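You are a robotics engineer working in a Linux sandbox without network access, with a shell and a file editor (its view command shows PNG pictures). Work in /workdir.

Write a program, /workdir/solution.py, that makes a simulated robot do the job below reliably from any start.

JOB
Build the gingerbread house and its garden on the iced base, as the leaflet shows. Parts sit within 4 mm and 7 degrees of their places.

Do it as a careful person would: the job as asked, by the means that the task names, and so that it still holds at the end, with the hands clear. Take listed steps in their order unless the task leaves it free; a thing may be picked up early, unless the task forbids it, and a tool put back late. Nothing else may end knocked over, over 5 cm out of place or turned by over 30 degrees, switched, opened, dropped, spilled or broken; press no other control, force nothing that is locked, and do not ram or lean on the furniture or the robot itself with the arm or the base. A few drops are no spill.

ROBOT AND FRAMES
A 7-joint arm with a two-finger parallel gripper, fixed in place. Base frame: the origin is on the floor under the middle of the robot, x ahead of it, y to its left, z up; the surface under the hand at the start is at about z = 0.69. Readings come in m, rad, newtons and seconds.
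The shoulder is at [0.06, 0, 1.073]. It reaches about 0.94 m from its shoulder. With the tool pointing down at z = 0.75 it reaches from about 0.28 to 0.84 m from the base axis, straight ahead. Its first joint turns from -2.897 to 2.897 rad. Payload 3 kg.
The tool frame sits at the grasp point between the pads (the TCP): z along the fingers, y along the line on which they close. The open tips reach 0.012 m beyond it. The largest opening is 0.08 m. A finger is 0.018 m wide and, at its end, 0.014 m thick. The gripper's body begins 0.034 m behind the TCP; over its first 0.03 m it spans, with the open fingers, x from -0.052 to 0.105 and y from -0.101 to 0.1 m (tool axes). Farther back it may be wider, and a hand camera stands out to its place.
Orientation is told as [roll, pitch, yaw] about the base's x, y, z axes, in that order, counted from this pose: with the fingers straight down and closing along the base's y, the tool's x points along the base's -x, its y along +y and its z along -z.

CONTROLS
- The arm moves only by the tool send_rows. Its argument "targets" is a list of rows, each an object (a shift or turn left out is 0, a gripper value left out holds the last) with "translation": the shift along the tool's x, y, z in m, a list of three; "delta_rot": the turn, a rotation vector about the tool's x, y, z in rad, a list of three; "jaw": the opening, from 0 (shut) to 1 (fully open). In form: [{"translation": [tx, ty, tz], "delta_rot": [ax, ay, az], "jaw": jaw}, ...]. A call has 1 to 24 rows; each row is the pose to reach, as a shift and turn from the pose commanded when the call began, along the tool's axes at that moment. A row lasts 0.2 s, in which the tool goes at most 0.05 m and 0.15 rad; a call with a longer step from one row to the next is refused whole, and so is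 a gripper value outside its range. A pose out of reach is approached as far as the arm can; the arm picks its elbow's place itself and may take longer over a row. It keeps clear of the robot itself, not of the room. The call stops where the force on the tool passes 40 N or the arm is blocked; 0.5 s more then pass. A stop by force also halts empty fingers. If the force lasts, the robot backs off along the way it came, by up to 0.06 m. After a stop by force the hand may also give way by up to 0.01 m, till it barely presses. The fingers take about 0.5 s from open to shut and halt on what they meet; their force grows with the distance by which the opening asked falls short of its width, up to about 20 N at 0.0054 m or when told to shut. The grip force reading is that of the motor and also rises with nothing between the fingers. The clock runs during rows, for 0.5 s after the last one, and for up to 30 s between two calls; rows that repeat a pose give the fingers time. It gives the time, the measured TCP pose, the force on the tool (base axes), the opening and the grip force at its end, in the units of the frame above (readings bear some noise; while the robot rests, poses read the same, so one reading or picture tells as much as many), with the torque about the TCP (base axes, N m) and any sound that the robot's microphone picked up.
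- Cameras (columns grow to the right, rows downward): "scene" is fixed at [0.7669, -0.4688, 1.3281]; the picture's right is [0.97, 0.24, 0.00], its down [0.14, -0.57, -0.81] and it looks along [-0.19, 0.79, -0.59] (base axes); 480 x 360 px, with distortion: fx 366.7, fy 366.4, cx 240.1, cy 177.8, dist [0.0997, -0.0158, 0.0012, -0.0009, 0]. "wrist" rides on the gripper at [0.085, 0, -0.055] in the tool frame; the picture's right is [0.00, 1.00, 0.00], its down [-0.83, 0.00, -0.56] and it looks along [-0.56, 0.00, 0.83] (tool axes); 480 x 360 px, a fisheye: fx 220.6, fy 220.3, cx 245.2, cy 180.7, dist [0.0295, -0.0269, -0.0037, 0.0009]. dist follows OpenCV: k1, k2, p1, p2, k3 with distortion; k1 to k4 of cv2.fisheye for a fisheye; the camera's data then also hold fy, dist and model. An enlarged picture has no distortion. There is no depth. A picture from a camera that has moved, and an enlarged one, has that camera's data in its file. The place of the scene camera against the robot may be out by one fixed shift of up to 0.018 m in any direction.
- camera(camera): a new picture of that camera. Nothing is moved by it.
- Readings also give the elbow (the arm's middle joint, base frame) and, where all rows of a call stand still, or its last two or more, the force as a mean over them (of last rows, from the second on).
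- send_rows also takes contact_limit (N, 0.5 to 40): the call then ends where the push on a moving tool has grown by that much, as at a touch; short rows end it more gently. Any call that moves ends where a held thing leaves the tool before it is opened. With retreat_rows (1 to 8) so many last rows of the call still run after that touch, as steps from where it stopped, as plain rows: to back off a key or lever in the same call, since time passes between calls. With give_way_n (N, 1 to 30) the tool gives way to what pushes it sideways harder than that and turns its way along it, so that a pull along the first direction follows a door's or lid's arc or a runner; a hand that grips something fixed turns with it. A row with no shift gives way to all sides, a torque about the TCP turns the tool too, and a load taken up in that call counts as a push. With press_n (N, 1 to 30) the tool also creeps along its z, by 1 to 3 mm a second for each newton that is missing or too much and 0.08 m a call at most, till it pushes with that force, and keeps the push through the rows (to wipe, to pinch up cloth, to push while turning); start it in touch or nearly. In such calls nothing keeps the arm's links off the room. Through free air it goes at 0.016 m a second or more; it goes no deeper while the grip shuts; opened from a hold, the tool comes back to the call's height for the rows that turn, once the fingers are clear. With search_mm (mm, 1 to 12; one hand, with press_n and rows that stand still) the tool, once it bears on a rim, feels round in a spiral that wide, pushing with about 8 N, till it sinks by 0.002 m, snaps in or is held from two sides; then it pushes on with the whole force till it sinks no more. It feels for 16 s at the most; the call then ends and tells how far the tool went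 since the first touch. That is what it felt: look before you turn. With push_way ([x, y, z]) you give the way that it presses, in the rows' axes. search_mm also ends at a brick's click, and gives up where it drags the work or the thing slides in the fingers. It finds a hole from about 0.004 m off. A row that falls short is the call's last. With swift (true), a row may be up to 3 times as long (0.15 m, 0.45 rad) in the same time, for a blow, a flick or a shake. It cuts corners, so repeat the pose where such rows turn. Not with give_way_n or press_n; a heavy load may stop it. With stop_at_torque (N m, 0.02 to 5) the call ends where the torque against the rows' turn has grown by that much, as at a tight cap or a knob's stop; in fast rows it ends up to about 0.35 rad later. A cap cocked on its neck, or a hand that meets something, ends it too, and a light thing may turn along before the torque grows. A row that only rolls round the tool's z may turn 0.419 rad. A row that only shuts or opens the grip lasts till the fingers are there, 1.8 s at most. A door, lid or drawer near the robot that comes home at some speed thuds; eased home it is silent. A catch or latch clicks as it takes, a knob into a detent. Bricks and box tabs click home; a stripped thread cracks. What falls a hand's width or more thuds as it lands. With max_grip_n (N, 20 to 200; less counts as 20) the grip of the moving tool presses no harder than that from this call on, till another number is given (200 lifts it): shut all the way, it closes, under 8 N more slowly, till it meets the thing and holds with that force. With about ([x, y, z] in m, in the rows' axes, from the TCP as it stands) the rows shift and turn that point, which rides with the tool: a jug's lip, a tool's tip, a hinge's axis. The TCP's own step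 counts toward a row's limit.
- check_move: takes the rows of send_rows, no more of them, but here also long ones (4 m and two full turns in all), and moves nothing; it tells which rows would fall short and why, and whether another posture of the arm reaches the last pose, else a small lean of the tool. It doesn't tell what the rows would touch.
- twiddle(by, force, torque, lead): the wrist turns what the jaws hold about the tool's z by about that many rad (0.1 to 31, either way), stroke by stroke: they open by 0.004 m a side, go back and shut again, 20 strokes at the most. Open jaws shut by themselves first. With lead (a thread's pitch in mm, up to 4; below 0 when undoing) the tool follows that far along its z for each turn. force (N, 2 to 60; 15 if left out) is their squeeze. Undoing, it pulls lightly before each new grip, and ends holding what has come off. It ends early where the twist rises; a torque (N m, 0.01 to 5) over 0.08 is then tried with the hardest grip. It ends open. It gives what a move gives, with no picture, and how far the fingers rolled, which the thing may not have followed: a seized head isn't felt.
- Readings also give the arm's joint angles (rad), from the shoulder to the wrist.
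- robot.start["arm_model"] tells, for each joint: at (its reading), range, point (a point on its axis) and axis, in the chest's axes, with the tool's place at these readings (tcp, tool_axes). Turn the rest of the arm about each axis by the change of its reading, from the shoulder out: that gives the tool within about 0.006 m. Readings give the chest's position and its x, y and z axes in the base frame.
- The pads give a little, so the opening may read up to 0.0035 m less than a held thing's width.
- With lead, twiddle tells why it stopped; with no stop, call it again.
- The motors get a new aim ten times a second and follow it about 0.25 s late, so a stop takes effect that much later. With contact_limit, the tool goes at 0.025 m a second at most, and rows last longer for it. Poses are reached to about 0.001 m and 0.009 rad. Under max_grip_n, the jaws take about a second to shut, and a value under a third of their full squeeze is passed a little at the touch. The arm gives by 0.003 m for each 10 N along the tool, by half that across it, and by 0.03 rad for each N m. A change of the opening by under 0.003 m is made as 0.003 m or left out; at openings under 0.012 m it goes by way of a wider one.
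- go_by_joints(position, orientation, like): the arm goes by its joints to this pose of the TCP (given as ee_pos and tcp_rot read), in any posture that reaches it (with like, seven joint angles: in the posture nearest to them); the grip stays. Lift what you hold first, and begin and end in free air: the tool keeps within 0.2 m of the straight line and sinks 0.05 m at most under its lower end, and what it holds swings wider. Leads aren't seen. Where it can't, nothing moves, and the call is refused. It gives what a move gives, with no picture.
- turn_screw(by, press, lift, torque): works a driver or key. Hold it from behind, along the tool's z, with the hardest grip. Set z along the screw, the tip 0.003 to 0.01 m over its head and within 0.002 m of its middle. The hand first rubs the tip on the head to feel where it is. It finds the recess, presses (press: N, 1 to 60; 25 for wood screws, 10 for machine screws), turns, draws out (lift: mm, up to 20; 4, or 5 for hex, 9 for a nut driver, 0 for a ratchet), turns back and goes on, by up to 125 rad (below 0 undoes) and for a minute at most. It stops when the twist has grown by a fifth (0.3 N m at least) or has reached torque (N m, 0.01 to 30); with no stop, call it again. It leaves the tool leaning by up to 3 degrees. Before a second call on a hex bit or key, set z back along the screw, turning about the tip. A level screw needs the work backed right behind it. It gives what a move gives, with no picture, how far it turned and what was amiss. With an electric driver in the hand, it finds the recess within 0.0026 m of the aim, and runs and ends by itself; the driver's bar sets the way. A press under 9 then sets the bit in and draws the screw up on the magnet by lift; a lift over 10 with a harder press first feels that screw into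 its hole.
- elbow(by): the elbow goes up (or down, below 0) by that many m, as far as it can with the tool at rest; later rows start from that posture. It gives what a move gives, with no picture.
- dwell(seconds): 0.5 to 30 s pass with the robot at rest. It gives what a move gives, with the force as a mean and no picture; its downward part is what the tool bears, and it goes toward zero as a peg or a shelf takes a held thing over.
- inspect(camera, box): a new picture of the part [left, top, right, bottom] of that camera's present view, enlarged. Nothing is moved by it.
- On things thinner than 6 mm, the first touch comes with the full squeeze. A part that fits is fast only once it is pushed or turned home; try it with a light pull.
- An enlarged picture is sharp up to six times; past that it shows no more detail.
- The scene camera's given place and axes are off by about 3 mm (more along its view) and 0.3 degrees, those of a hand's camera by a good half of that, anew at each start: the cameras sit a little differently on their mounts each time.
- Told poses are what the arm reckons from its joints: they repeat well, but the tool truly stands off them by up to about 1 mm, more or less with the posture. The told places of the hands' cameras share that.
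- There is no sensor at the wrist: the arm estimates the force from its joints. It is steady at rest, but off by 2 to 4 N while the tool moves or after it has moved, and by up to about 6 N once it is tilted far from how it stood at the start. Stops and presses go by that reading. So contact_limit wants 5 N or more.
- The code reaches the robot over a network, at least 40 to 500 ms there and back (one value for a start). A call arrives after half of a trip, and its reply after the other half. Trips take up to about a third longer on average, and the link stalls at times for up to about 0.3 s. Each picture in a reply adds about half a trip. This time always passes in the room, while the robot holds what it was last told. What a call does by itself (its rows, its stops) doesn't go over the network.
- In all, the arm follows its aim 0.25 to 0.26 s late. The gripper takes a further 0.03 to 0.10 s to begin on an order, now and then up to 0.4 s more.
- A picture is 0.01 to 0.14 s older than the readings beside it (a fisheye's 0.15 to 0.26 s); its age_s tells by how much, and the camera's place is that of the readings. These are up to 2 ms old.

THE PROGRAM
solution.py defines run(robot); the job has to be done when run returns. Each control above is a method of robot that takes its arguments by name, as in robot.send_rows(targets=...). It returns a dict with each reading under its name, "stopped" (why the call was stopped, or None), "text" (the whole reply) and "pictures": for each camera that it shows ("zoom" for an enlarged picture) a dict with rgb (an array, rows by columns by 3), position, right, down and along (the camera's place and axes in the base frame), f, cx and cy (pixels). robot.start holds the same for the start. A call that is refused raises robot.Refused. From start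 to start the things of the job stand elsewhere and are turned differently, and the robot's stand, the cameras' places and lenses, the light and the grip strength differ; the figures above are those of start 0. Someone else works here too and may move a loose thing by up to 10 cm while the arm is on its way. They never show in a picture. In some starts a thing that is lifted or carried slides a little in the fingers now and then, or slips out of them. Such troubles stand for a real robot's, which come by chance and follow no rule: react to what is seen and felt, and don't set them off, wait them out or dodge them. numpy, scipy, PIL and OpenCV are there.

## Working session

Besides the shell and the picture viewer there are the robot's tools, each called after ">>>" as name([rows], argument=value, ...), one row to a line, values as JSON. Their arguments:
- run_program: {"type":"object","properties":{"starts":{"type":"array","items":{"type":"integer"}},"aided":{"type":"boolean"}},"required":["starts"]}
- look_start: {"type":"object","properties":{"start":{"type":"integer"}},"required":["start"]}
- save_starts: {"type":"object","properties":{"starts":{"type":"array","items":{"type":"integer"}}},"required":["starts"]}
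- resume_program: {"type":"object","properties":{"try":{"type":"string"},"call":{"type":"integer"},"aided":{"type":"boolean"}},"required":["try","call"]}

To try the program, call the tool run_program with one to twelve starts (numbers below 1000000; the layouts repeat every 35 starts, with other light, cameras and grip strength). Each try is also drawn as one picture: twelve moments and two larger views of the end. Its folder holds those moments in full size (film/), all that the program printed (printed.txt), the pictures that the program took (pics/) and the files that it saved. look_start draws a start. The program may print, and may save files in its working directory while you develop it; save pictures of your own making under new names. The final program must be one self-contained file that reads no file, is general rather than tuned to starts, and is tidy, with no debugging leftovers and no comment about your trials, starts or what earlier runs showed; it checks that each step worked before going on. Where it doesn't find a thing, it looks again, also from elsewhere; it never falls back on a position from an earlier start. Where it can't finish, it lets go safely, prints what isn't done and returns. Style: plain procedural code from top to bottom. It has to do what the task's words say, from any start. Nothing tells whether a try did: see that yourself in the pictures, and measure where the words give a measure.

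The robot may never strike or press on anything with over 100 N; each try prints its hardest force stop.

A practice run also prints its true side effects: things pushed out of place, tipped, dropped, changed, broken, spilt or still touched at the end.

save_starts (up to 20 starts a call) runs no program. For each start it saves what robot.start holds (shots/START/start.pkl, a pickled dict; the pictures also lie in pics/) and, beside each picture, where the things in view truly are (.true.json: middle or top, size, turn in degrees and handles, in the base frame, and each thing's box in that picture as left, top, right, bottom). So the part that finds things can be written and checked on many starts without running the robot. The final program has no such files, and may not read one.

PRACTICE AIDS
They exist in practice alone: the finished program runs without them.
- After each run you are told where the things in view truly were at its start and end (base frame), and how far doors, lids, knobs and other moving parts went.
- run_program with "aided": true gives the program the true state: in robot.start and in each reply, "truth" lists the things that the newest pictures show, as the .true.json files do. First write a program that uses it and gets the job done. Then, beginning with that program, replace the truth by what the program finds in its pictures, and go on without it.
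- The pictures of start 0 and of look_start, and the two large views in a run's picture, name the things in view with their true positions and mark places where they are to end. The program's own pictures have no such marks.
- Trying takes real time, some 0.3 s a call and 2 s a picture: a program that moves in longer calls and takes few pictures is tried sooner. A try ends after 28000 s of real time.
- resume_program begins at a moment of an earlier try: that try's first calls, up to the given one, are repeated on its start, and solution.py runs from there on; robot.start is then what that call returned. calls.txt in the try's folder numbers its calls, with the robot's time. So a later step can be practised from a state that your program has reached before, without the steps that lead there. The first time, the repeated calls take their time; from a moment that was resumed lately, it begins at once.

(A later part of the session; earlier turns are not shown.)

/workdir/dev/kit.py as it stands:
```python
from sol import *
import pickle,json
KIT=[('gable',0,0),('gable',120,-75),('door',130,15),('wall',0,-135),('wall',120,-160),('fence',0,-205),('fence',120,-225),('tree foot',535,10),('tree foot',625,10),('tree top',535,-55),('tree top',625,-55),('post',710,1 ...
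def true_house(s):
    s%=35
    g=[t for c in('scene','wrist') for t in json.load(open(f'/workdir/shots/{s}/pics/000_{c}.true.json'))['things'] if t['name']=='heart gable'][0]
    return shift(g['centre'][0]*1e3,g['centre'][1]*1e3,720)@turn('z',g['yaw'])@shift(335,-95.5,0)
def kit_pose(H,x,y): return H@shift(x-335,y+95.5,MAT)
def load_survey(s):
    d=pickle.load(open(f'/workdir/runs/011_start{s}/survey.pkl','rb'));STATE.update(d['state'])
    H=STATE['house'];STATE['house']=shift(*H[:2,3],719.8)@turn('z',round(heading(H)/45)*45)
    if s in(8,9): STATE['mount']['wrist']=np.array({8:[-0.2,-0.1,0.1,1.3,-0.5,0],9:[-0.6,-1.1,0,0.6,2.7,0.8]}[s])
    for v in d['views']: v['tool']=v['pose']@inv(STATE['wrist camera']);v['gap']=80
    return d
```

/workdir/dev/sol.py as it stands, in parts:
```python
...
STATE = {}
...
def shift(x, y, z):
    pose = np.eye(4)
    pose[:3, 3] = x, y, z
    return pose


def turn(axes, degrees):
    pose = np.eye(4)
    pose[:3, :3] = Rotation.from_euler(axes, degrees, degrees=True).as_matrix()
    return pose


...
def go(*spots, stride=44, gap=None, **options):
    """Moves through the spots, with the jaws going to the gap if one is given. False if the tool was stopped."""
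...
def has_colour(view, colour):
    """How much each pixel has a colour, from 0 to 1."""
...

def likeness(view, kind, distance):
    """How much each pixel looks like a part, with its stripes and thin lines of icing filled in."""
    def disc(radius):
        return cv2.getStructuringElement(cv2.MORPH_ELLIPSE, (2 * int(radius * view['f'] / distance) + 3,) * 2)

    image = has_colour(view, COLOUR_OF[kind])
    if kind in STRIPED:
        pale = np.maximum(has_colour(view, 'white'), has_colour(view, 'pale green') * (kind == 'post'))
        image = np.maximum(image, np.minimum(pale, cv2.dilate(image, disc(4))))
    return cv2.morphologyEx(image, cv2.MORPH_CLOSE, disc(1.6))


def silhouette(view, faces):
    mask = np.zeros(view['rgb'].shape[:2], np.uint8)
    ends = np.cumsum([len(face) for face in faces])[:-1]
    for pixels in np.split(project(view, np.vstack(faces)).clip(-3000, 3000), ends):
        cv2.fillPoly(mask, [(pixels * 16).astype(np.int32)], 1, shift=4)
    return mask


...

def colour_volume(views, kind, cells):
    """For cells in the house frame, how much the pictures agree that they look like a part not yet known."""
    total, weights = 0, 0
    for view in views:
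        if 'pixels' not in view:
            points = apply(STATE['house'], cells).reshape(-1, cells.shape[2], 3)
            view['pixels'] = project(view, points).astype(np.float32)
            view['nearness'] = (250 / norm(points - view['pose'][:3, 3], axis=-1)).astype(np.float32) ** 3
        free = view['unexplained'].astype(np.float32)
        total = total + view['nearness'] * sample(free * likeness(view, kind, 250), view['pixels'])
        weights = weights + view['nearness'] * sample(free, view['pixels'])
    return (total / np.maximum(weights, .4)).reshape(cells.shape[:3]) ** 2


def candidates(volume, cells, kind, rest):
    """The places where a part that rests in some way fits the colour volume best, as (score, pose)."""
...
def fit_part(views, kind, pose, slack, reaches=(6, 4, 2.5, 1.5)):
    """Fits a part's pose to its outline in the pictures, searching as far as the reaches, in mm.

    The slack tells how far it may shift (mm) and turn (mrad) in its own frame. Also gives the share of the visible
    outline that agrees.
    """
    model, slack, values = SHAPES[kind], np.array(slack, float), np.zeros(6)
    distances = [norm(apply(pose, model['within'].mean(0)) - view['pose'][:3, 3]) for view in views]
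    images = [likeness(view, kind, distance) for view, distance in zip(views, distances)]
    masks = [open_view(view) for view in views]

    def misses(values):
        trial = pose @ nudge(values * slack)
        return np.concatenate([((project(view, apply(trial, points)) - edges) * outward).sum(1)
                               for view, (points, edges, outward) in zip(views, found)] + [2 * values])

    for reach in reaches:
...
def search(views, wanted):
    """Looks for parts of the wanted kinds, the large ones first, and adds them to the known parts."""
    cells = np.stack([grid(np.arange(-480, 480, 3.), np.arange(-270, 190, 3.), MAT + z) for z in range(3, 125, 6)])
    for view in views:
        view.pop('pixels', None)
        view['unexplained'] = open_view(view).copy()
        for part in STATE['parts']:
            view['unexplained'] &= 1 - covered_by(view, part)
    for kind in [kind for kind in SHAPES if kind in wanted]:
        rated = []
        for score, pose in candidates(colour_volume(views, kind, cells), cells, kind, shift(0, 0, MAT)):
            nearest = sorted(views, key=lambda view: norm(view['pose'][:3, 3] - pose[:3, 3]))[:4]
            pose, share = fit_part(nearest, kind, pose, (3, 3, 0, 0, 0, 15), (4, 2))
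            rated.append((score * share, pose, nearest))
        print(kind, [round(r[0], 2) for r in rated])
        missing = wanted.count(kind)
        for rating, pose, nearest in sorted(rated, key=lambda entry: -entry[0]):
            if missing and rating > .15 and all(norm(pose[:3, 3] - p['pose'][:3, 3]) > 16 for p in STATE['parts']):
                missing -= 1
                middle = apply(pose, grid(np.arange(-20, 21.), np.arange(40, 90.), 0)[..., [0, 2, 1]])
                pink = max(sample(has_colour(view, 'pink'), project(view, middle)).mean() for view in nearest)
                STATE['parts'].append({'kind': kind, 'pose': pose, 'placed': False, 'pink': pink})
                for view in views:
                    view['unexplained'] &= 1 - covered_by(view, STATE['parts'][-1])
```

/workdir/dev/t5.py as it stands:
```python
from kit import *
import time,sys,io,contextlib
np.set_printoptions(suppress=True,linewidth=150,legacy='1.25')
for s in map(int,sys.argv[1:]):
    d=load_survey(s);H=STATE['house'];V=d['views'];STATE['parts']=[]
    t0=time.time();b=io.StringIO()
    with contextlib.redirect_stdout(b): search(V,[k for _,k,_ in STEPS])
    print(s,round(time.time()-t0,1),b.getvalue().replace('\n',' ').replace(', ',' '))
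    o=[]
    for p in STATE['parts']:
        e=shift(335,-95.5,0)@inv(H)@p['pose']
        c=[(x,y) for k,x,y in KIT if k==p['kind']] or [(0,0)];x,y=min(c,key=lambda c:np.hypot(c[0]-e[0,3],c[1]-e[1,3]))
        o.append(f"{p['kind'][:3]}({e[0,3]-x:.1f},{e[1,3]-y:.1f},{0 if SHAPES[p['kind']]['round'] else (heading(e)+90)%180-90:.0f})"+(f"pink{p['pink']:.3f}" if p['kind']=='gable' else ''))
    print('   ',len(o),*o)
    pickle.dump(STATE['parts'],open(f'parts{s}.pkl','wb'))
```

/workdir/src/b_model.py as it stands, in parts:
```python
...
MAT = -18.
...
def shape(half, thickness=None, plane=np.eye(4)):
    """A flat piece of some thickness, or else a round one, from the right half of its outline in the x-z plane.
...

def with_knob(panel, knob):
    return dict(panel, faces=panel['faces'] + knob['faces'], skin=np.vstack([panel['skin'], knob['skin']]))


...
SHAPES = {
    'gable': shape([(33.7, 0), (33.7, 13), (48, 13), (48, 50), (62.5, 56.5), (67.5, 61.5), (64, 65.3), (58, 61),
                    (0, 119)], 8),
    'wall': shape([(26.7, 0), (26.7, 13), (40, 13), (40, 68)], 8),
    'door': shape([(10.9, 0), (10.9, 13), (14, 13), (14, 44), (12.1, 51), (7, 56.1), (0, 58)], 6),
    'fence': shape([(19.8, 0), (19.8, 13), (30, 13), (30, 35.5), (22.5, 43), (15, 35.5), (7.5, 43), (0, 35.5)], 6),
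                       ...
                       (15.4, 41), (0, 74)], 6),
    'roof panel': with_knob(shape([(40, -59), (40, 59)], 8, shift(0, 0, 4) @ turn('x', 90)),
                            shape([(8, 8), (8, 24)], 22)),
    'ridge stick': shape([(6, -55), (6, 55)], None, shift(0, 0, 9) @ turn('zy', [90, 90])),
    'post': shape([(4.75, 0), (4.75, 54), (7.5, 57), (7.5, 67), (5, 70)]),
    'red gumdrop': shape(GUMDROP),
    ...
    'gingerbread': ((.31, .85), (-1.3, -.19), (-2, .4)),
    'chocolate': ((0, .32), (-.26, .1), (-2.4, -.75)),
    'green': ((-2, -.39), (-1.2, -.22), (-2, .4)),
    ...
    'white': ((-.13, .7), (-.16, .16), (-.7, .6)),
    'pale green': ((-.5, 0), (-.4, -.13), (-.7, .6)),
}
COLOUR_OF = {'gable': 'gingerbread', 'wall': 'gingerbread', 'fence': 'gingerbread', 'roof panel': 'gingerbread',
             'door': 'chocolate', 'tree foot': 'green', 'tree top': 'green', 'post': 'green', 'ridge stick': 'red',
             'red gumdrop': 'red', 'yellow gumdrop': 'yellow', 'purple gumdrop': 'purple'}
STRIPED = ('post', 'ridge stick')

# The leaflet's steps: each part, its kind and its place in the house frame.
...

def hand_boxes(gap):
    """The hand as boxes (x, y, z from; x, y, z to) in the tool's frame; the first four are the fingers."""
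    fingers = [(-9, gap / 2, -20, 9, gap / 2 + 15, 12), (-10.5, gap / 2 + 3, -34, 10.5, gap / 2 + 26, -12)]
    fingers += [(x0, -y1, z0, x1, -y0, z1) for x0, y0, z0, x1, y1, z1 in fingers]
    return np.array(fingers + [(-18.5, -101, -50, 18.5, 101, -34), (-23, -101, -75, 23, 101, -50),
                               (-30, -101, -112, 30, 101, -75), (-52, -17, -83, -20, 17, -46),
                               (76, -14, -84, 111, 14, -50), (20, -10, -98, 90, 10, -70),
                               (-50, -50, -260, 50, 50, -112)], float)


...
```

View /workdir/pics/t.png

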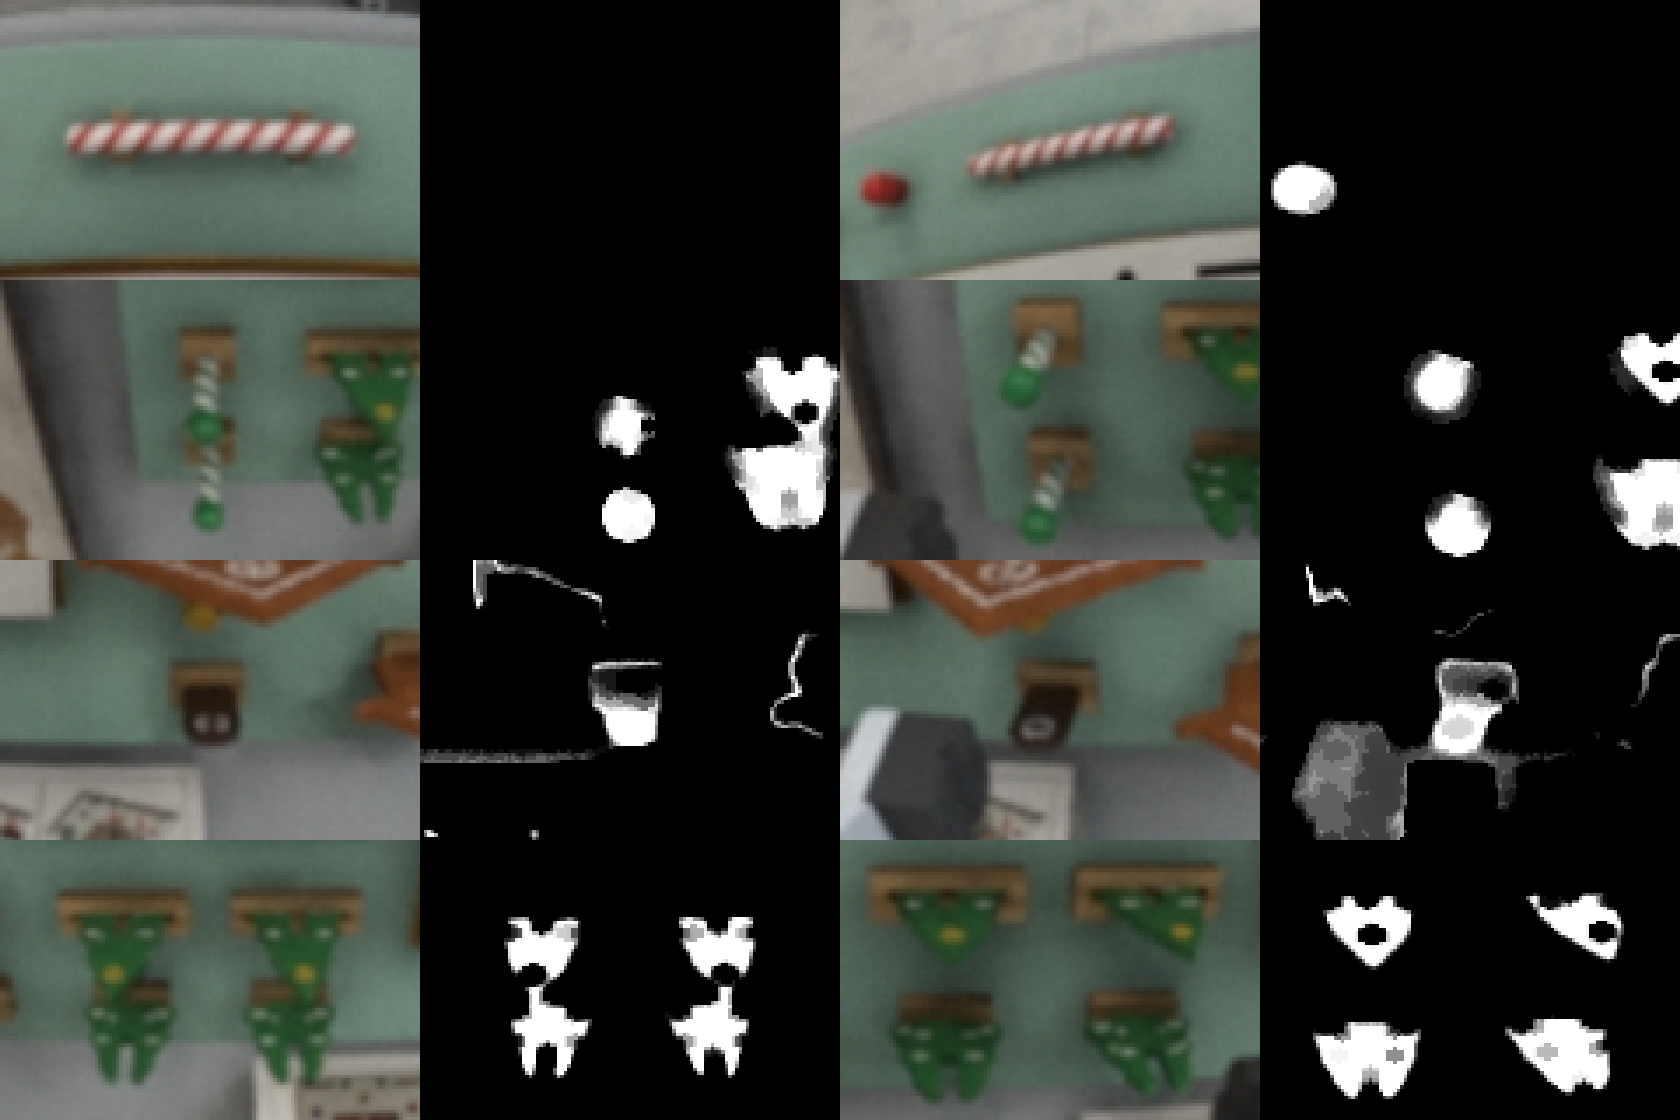

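```bash
cd /workdir; python3 - <<'E'
s=open('src/b_model.py').read()
s=s.replace("""    'chocolate': ((0, .32), (-.26, .1), (-2.4, -.75)),""","""    'chocolate': ((.02, .36), (-.26, .1), (-2.6, -.85)),""")
s=s.replace("""    'pale green': ((-.5, 0), (-.4, -.13), (-.7, .6)),
""","""    'pale red': ((.02, 3), (-.15, .25), (-.7, .6)),
    'mat': ((-.36, -.12), (-.2, .06), (-1, .3)),
""")
s=s.replace("'ridge stick': 'red',","'ridge stick': 'pale red',").replace("STRIPED = ('post', 'ridge stick')\n","")
s=s.replace("""    'post': shape([(4.75, 0), (4.75, 54), (7.5, 57), (7.5, 67), (5, 70)]),""","""    'post': joined(shape([(5, 54), (7.5, 57), (7.5, 67), (5, 70)]), shape([(4.75, 0), (4.75, 54)])),""")
s=s.replace("with_knob(shape([(40, -59), (40, 59)], 8, shift(0, 0, 4) @ turn('x', 90)),\n                            shape","joined(shape([(40, -59), (40, 59)], 8, shift(0, 0, 4) @ turn('x', 90)),\n                         shape")
s=s.replace('''def with_knob(panel, knob):
    return dict(panel, faces=panel['faces'] + knob['faces'], skin=np.vstack([panel['skin'], knob['skin']]))''','''def joined(main, extra):
    """A shape of two pieces, which is recognised by the main one."""
    return dict(main, faces=main['faces'] + extra['faces'], skin=np.vstack([main['skin'], extra['skin']]))''')
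s=s.replace('''

def hand_boxes''','''
# How a kind is held: the width between the pads, the heights of the grasp point above its foot and its offsets
# along the pads, the best ones first, and how far the fingers are turned against its faces.
GRIPS = {
    'gable': (8, (95, 100), (0,), 0),
    'wall': (8, (52, 56, 60), (0, 8, -8), 0),
    'door': (28, (38,), (9, -9, 11, -11), 90),
    'fence': (6, (31, 34), (0, 8, -8, 15, -15), 0),
    'tree foot': (6, (44, 48), (0, 5, -5), 0),
    'tree top': (6, (60, 63), (0,), 0),
    'roof panel': (22, (24, 26), (0,), 0),
    'ridge stick': (12, (17,), (0, 12, -12), 0),
    'post': (15, (63,), (0,), 0),
    'gumdrop': (16, (27, 29), (0,), 0),
}
# How a kind is put in: how far above its seat it first meets something, and how far above it it is let go.
SEATING = {'gable': (13, 0), 'wall': (13, 0), 'door': (13, 0), 'fence': (13, 0), 'tree foot': (13, 0),
           'tree top': (54, 9), 'roof panel': (7, 0), 'ridge stick': (8, 4), 'post': (13, 0), 'gumdrop': (13, 2)}
for colour in ('red', 'yellow', 'purple'):
    GRIPS[colour + ' gumdrop'], SEATING[colour + ' gumdrop'] = GRIPS['gumdrop'], SEATING['gumdrop']


def hand_boxes''')
open('src/b_model.py','w').write(s)
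s=open('src/e_find.py').read()
a=s.index('def likeness'); b=s.index('def silhouette')
s=s[:a]+'''def likeness(view, colour, distance):
    """The same, with stripes and thin lines of icing filled in."""
    size = 2 * int((4 if colour == 'pale red' else 1.6) * view['f'] / distance) + 3
    return cv2.morphologyEx(has_colour(view, colour), cv2.MORPH_CLOSE,
                            cv2.getStructuringElement(cv2.MORPH_ELLIPSE, (size, size)))


'''+s[b:]
s=s.replace("def colour_volume(views, kind, cells):","def colour_volume(views, colour, cells):").replace("likeness(view, kind, 250)","likeness(view, colour, 250)").replace("likeness(view, kind, distance) for","likeness(view, COLOUR_OF[kind], distance) for")
s=s.replace("that they look like a part not yet known","on a colour that no known part explains")
s=s.replace("""    for kind in [kind for kind in SHAPES if kind in wanted]:
        rated = []
        for score, pose in candidates(colour_volume(views, kind, cells), cells, kind, shift(0, 0, MAT)):
""","""    if 'mat' not in STATE:
        mat = cv2.erode((colour_volume(views, 'mat', cells)[0] > .5).astype(np.uint8), np.ones((5, 5)))
        STATE['mat'] = cv2.convexHull(cells[0][mat > 0][:, :2].astype(np.float32))
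    for kind in [kind for kind in SHAPES if kind in wanted]:
        rated = []
        for score, pose in candidates(colour_volume(views, COLOUR_OF[kind], cells), cells, kind, shift(0, 0, MAT)):
            if cv2.pointPolygonTest(STATE['mat'], tuple((inv(STATE['house']) @ pose)[:2, 3]), True) < -15:
                score /= 3
""")
open('src/e_find.py','w').write(s)
E
cat src/*.py > dev/sol.py; cd dev; python3 t5.py 8 5 1 9
cat > t7.py <<'E'
from kit import *
np.set_printoptions(suppress=True,linewidth=150,legacy='1.25')
for s in (8,5,1,9):
    d=load_survey(s);H=STATE['house'];V=d['views']
    for p in pickle.load(open(f'parts{s}.pkl','rb')):
        if p['kind'] in('ridge stick','red gumdrop','purple gumdrop','post','roof panel'):
            q,sh=fit_part(V,p['kind'],p['pose'],(5,5,5,0,0,30),(3,2,2));print(s,p['kind'],(shift(335,-95.5,-MAT)@inv(H)@q)[:3,3].round(1),round(sh,2),end=' | ')
    print()
E
python3 t7.py
```

```text
8 12.7 gable [0.82 0.6 0.13 0.12] wall [0.64 0.54 0.14 0.08] door [0.32 0.06] fence [0.6 0.57 0.16 0.21] tree foot [0.52 0.58 0.19 0.21] tree top [0.4 0.37] roof panel [0.52 0.48 0.14 0.15] ridge stick [0.96 0.48 0.5 0.29] post [0.85 0.79 0.12] red gumdrop [0.91] yellow gumdrop [0.8] purple gumdrop [0.87] 
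    19 gab(0.3,-0.5,-1)pink0.388 gab(1.2,-1.3,0)pink0.006 wal(0.5,0.1,0) wal(0.2,-0.4,-2) doo(1.2,-0.8,-20) fen(1.0,-1.6,0) fen(1.6,-1.5,0) tre(0.6,-0.8,0) tre(0.7,-0.7,-0) tre(0.0,1.4,11) tre(1.2,1.2,-11) roo(0.5,-0.7,0) roo(0.7,-0.7,0) rid(1.0,-2.3,0) pos(0.5,-1.2,0) pos(0.1,-2.1,0) red(0.3,-0.6,0) yel(103.4,-254.3,0) pur(10.5,4.1,0)
5 11.0 gable [0.85 0.66 0.14 0.13] wall [0.63 0.56 0.13 0.13] door [0.36 0.07 0.02 0.03] fence [0.69 0.56 0.24 0.14] tree foot [0.59 0.6 0.23 0.25] tree top [0.41 0.44] roof panel [0.56 0.54 0.16 0.14] ridge stick [0.95 0.5 0.47 0.28] post [0.84 0.78] red gumdrop [0.9] yellow gumdrop [0.4] purple gumdrop [0.87] 
    19 gab(-0.1,1.1,-1)pink0.377 gab(-0.3,-0.1,-0)pink0.004 wal(-0.2,1.0,1) wal(-0.2,0.4,-2) doo(0.7,0.2,-16) fen(-0.3,-0.6,-0) fen(0.7,-0.4,0) tre(1.4,0.1,-4) tre(1.2,-0.1,1) tre(1.0,0.9,6) tre(0.9,0.6,-0) roo(0.9,-0.9,-0) roo(1.4,-1.1,-0) rid(0.5,-2.0,0) pos(0.7,-1.7,0) pos(1.2,-2.3,0) red(0.2,-1.0,0) yel(69.9,-46.0,0) pur(11.1,4.3,0)
1 9.7 gable [0.69 0.54 0.14 0.1] wall [0.54 0.56 0.11 0.07] door [0.32 0.03 0.02] fence [0.56 0.48 0.19 0.16] tree foot [0.42 0.41 0.15 0.19] tree top [0.23 0.26] roof panel [0.37 0.35 0.09 0.09] ridge stick [0.94 0.48 0.49 0.29] post [0.8 0.69] red gumdrop [0.89] yellow gumdrop [0.05] purple gumdrop [0.87] 
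    18 gab(0.1,0.6,-2)pink0.398 gab(1.4,-0.7,-0)pink0.008 wal(0.3,0.7,0) wal(-0.3,0.7,-3) doo(1.7,-1.2,-20) fen(1.3,-0.7,-1) fen(0.6,-0.4,-0) tre(-0.1,-1.4,18) tre(1.4,0.8,-7) tre(1.4,-0.2,-11) tre(0.8,-1.3,-0) roo(0.3,-0.7,-0) roo(0.7,-1.1,-0) rid(0.5,-2.4,0) pos(0.3,-2.6,0) pos(1.1,-4.4,0) red(-0.1,-0.4,0) pur(10.2,4.0,0)
9 11.4 gable [0.92 0.73 0.14 0.14] wall [0.68 0.58 0.14 0.13] door [0.43 0.07 0.05 0.01] fence [0.72 0.66 0.25 0.19] tree foot [0.59 0.67 0.25 0.24] tree top [0.49 0.45] roof panel [0.67 0.65 0.2 0.19] ridge stick [0.95 0.51 0.44 0.27] post [0.85 0.82] red gumdrop [0.89] yellow gumdrop [0.76] purple gumdrop [0.88] 
    19 gab(-0.0,1.2,-1)pink0.365 gab(0.5,-0.2,-0)pink0.004 wal(0.2,0.7,0) wal(-0.3,0.7,-2) doo(1.3,0.4,-20) fen(0.1,-0.8,-0) fen(0.7,-1.0,-0) tre(0.4,0.2,2) tre(0.2,0.5,0) tre(0.6,2.0,-9) tre(0.4,1.9,9) roo(0.4,-0.5,0) roo(0.5,-0.7,0) rid(-0.6,-2.2,0) pos(0.3,-1.1,0) pos(0.3,-2.0,0) red(-0.2,-0.5,0) yel(60.3,-270.1,0) pur(9.4,4.1,0)
8 roof panel [ 540.4 -169.9   -5. ] 0.67 | 8 roof panel [ 656.3 -169.4   -6.3] 0.62 | 8 ridge stick [ 336.1 -287.    -1.7] 1.0 | 8 post [711.2 -55.1  -1.8] 0.92 | 8 post [711.    9.4  -1.5] 0.78 | 8 red gumdrop [ 445.6 -285.9   -1.5] 0.98 | 8 purple gumdrop [ 505.7 -280.9    0. ] 0.99 | 
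5 roof panel [ 540.9 -170.    -4.9] 0.66 | 5 roof panel [ 656.9 -170.3   -5. ] 0.65 | 5 ridge stick [ 335.6 -286.8   -1.4] 1.0 | 5 post [711.3 -55.8  -1.1] 0.93 | 5 post [711.5   8.9  -1.1] 0.8 | 5 red gumdrop [ 445.6 -285.9   -1.3] 0.98 | 5 purple gumdrop [ 505.6 -281.1    0.8] 1.0 | 
1 roof panel [ 540.1 -169.7   -7.3] 0.6 | 1 roof panel [ 656.1 -170.    -8.7] 0.57 | 1 ridge stick [ 335.3 -287.    -1.8] 0.99 | 1 post [711.2 -56.2  -2.5] 0.87 | 1 post [711.9   8.6  -3. ] 0.74 | 1 red gumdrop [ 445.2 -285.8   -0.6] 1.0 | 1 purple gumdrop [ 505.1 -281.2    0. ] 0.98 | 
9 roof panel [ 540.2 -169.9   -4.5] 0.74 | 9 roof panel [ 656.1 -170.1   -4.5] 0.73 | 9 ridge stick [ 334.8 -286.8   -1.1] 1.0 | 9 post [710.5 -55.9  -0.5] 0.92 | 9 post [710.8   8.8  -1. ] 0.8 | 9 red gumdrop [ 445.  -285.9   -0.6] 0.98 | 9 purple gumdrop [ 504.8 -281.1    0.9] 1.0 | 
```

```bash
cd /workdir; wc -l src/*.py
cat src/e_find.py | sed -n '60,200p'
```

```text
   75 src/a_core.py
  140 src/b_model.py
  136 src/c_arm.py
  114 src/d_base.py
  152 src/e_find.py
  617 total


def candidates(volume, cells, kind, rest):
    """The places where a part that rests in some way fits the colour volume best, as (score, pose)."""
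    templates, floor = [], cells[0, 0, 0]
    for name in ('within', 'around'):
        points = apply(rest, SHAPES[kind][name]) - [0, 0, floor[2]]
        if np.ptp(points[:, 2]) > 20:
            points = points[(abs((points[:, 2] + 3) % 6 - 3) <= 1.5) & (points[:, 2] > 8)]
        templates.append(points[::len(points) // 150 + 1])
    core = templates[0][norm(templates[0][:, :2], axis=1) < 9]
    column = volume[np.unique((core[:, 2] / 6).round().astype(int))].mean(0)
    seeds = np.argwhere(cv2.dilate(column, np.ones((5, 5))) > .3)
    scores = []
    for yaw in range(0, 180, 5):
        means = []
        for points in templates:
            x, y, z = (apply(turn('z', yaw), points) / [3, 3, 6]).round().astype(int).T
            means.append(volume.take(np.ravel_multi_index((z.clip(0), seeds[:, :1] + y, seeds[:, 1:] + x), volume.shape,
                                                          mode='clip')).mean(1))
        scores.append(means[0] - means[1])
    best, yaws, found = np.max(scores, 0), 5 * np.argmax(scores, 0), []
    while len(found) < 4 and best.max(initial=0) > .2:
        i = best.argmax()
        found.append((best[i], STATE['house'] @ shift(*cells[0][tuple(seeds[i])][:2], 0) @ turn('z', yaws[i]) @ rest))
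        best[norm(seeds - seeds[i], axis=1) < 9] = 0
    return found


def fit_part(views, kind, pose, slack, reaches=(6, 4, 2.5, 1.5)):
    """Fits a part's pose to its outline in the pictures, searching as far as the reaches, in mm.

    The slack tells how far it may shift (mm) and turn (mrad) in its own frame. Also gives the share of the visible
    outline that agrees.
    """
    model, slack, values = SHAPES[kind], np.array(slack, float), np.zeros(6)
    distances = [norm(apply(pose, model['within'].mean(0)) - view['pose'][:3, 3]) for view in views]
    images = [likeness(view, COLOUR_OF[kind], distance) for view, distance in zip(views, distances)]
    masks = [open_view(view) for view in views]

    def misses(values):
        trial = pose @ nudge(values * slack)
        return np.concatenate([((project(view, apply(trial, points)) - edges) * outward).sum(1)
                               for view, (points, edges, outward) in zip(views, found)] + [2 * values])

    for reach in reaches:
        found, visible, trial = [], 1, pose @ nudge(values * slack)
        for view, distance, image, mask in zip(views, distances, images, masks):
            body = cv2.GaussianBlur(silhouette(view, [apply(trial, f) for f in model['faces']]).astype(np.float32),
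                                    (0, 0), 1.5)
            pixels = project(view, apply(trial, model['edges']))
            slope = np.stack([sample(cv2.Sobel(body, -1, 1 - i, i), pixels[None])[0] for i in (0, 1)], 1)
            on_rim = (sample(body, pixels[None])[0] < .75) & (norm(slope, axis=1) > 1)
            on_rim &= sample(mask, pixels[None])[0] > 0
            outward = -slope[on_rim] / norm(slope[on_rim], axis=1, keepdims=True)
            edges, height = find_edges(image, pixels[on_rim], outward, max(2, reach * view['f'] / distance))
            good = height > .55
            found.append((model['edges'][on_rim][good], edges[good], outward[good]))
            visible += on_rim.sum()
        scale = np.mean([view['f'] / distance for view, distance in zip(views, distances)])
        values = least_squares(misses, values, loss='soft_l1', f_scale=max(.5, reach * scale / 8)).x
    return pose @ nudge(values * slack), (np.abs(misses(values)[:-6]) < max(1.5, .8 * scale)).sum() / visible


def search(views, wanted):
    """Looks for parts of the wanted kinds, the large ones first, and adds them to the known parts."""
    cells = np.stack([grid(np.arange(-480, 480, 3.), np.arange(-270, 190, 3.), MAT + z) for z in range(3, 125, 6)])
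    for view in views:
        view.pop('pixels', None)
        view['unexplained'] = open_view(view).copy()
        for part in STATE['parts']:
            view['unexplained'] &= 1 - covered_by(view, part)
    if 'mat' not in STATE:
        mat = cv2.erode((colour_volume(views, 'mat', cells)[0] > .5).astype(np.uint8), np.ones((5, 5)))
        STATE['mat'] = cv2.convexHull(cells[0][mat > 0][:, :2].astype(np.float32))
    for kind in [kind for kind in SHAPES if kind in wanted]:
        rated = []
        for score, pose in candidates(colour_volume(views, COLOUR_OF[kind], cells), cells, kind, shift(0, 0, MAT)):
            if cv2.pointPolygonTest(STATE['mat'], tuple((inv(STATE['house']) @ pose)[:2, 3]), True) < -15:
                score /= 3
            nearest = sorted(views, key=lambda view: norm(view['pose'][:3, 3] - pose[:3, 3]))[:4]
            pose, share = fit_part(nearest, kind, pose, (3, 3, 0, 0, 0, 15), (4, 2))
            rated.append((score * share, pose, nearest))
        print(kind, [round(r[0], 2) for r in rated])
        missing = wanted.count(kind)
        for rating, pose, nearest in sorted(rated, key=lambda entry: -entry[0]):
            if missing and rating > .15 and all(norm(pose[:3, 3] - p['pose'][:3, 3]) > 16 for p in STATE['parts']):
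                missing -= 1
                middle = apply(pose, grid(np.arange(-20, 21.), np.arange(40, 90.), 0)[..., [0, 2, 1]])
                pink = max(sample(has_colour(view, 'pink'), project(view, middle)).mean() for view in nearest)
                STATE['parts'].append({'kind': kind, 'pose': pose, 'placed': False, 'pink': pink})
                for view in views:
                    view['unexplained'] &= 1 - covered_by(view, STATE['parts'][-1])
```

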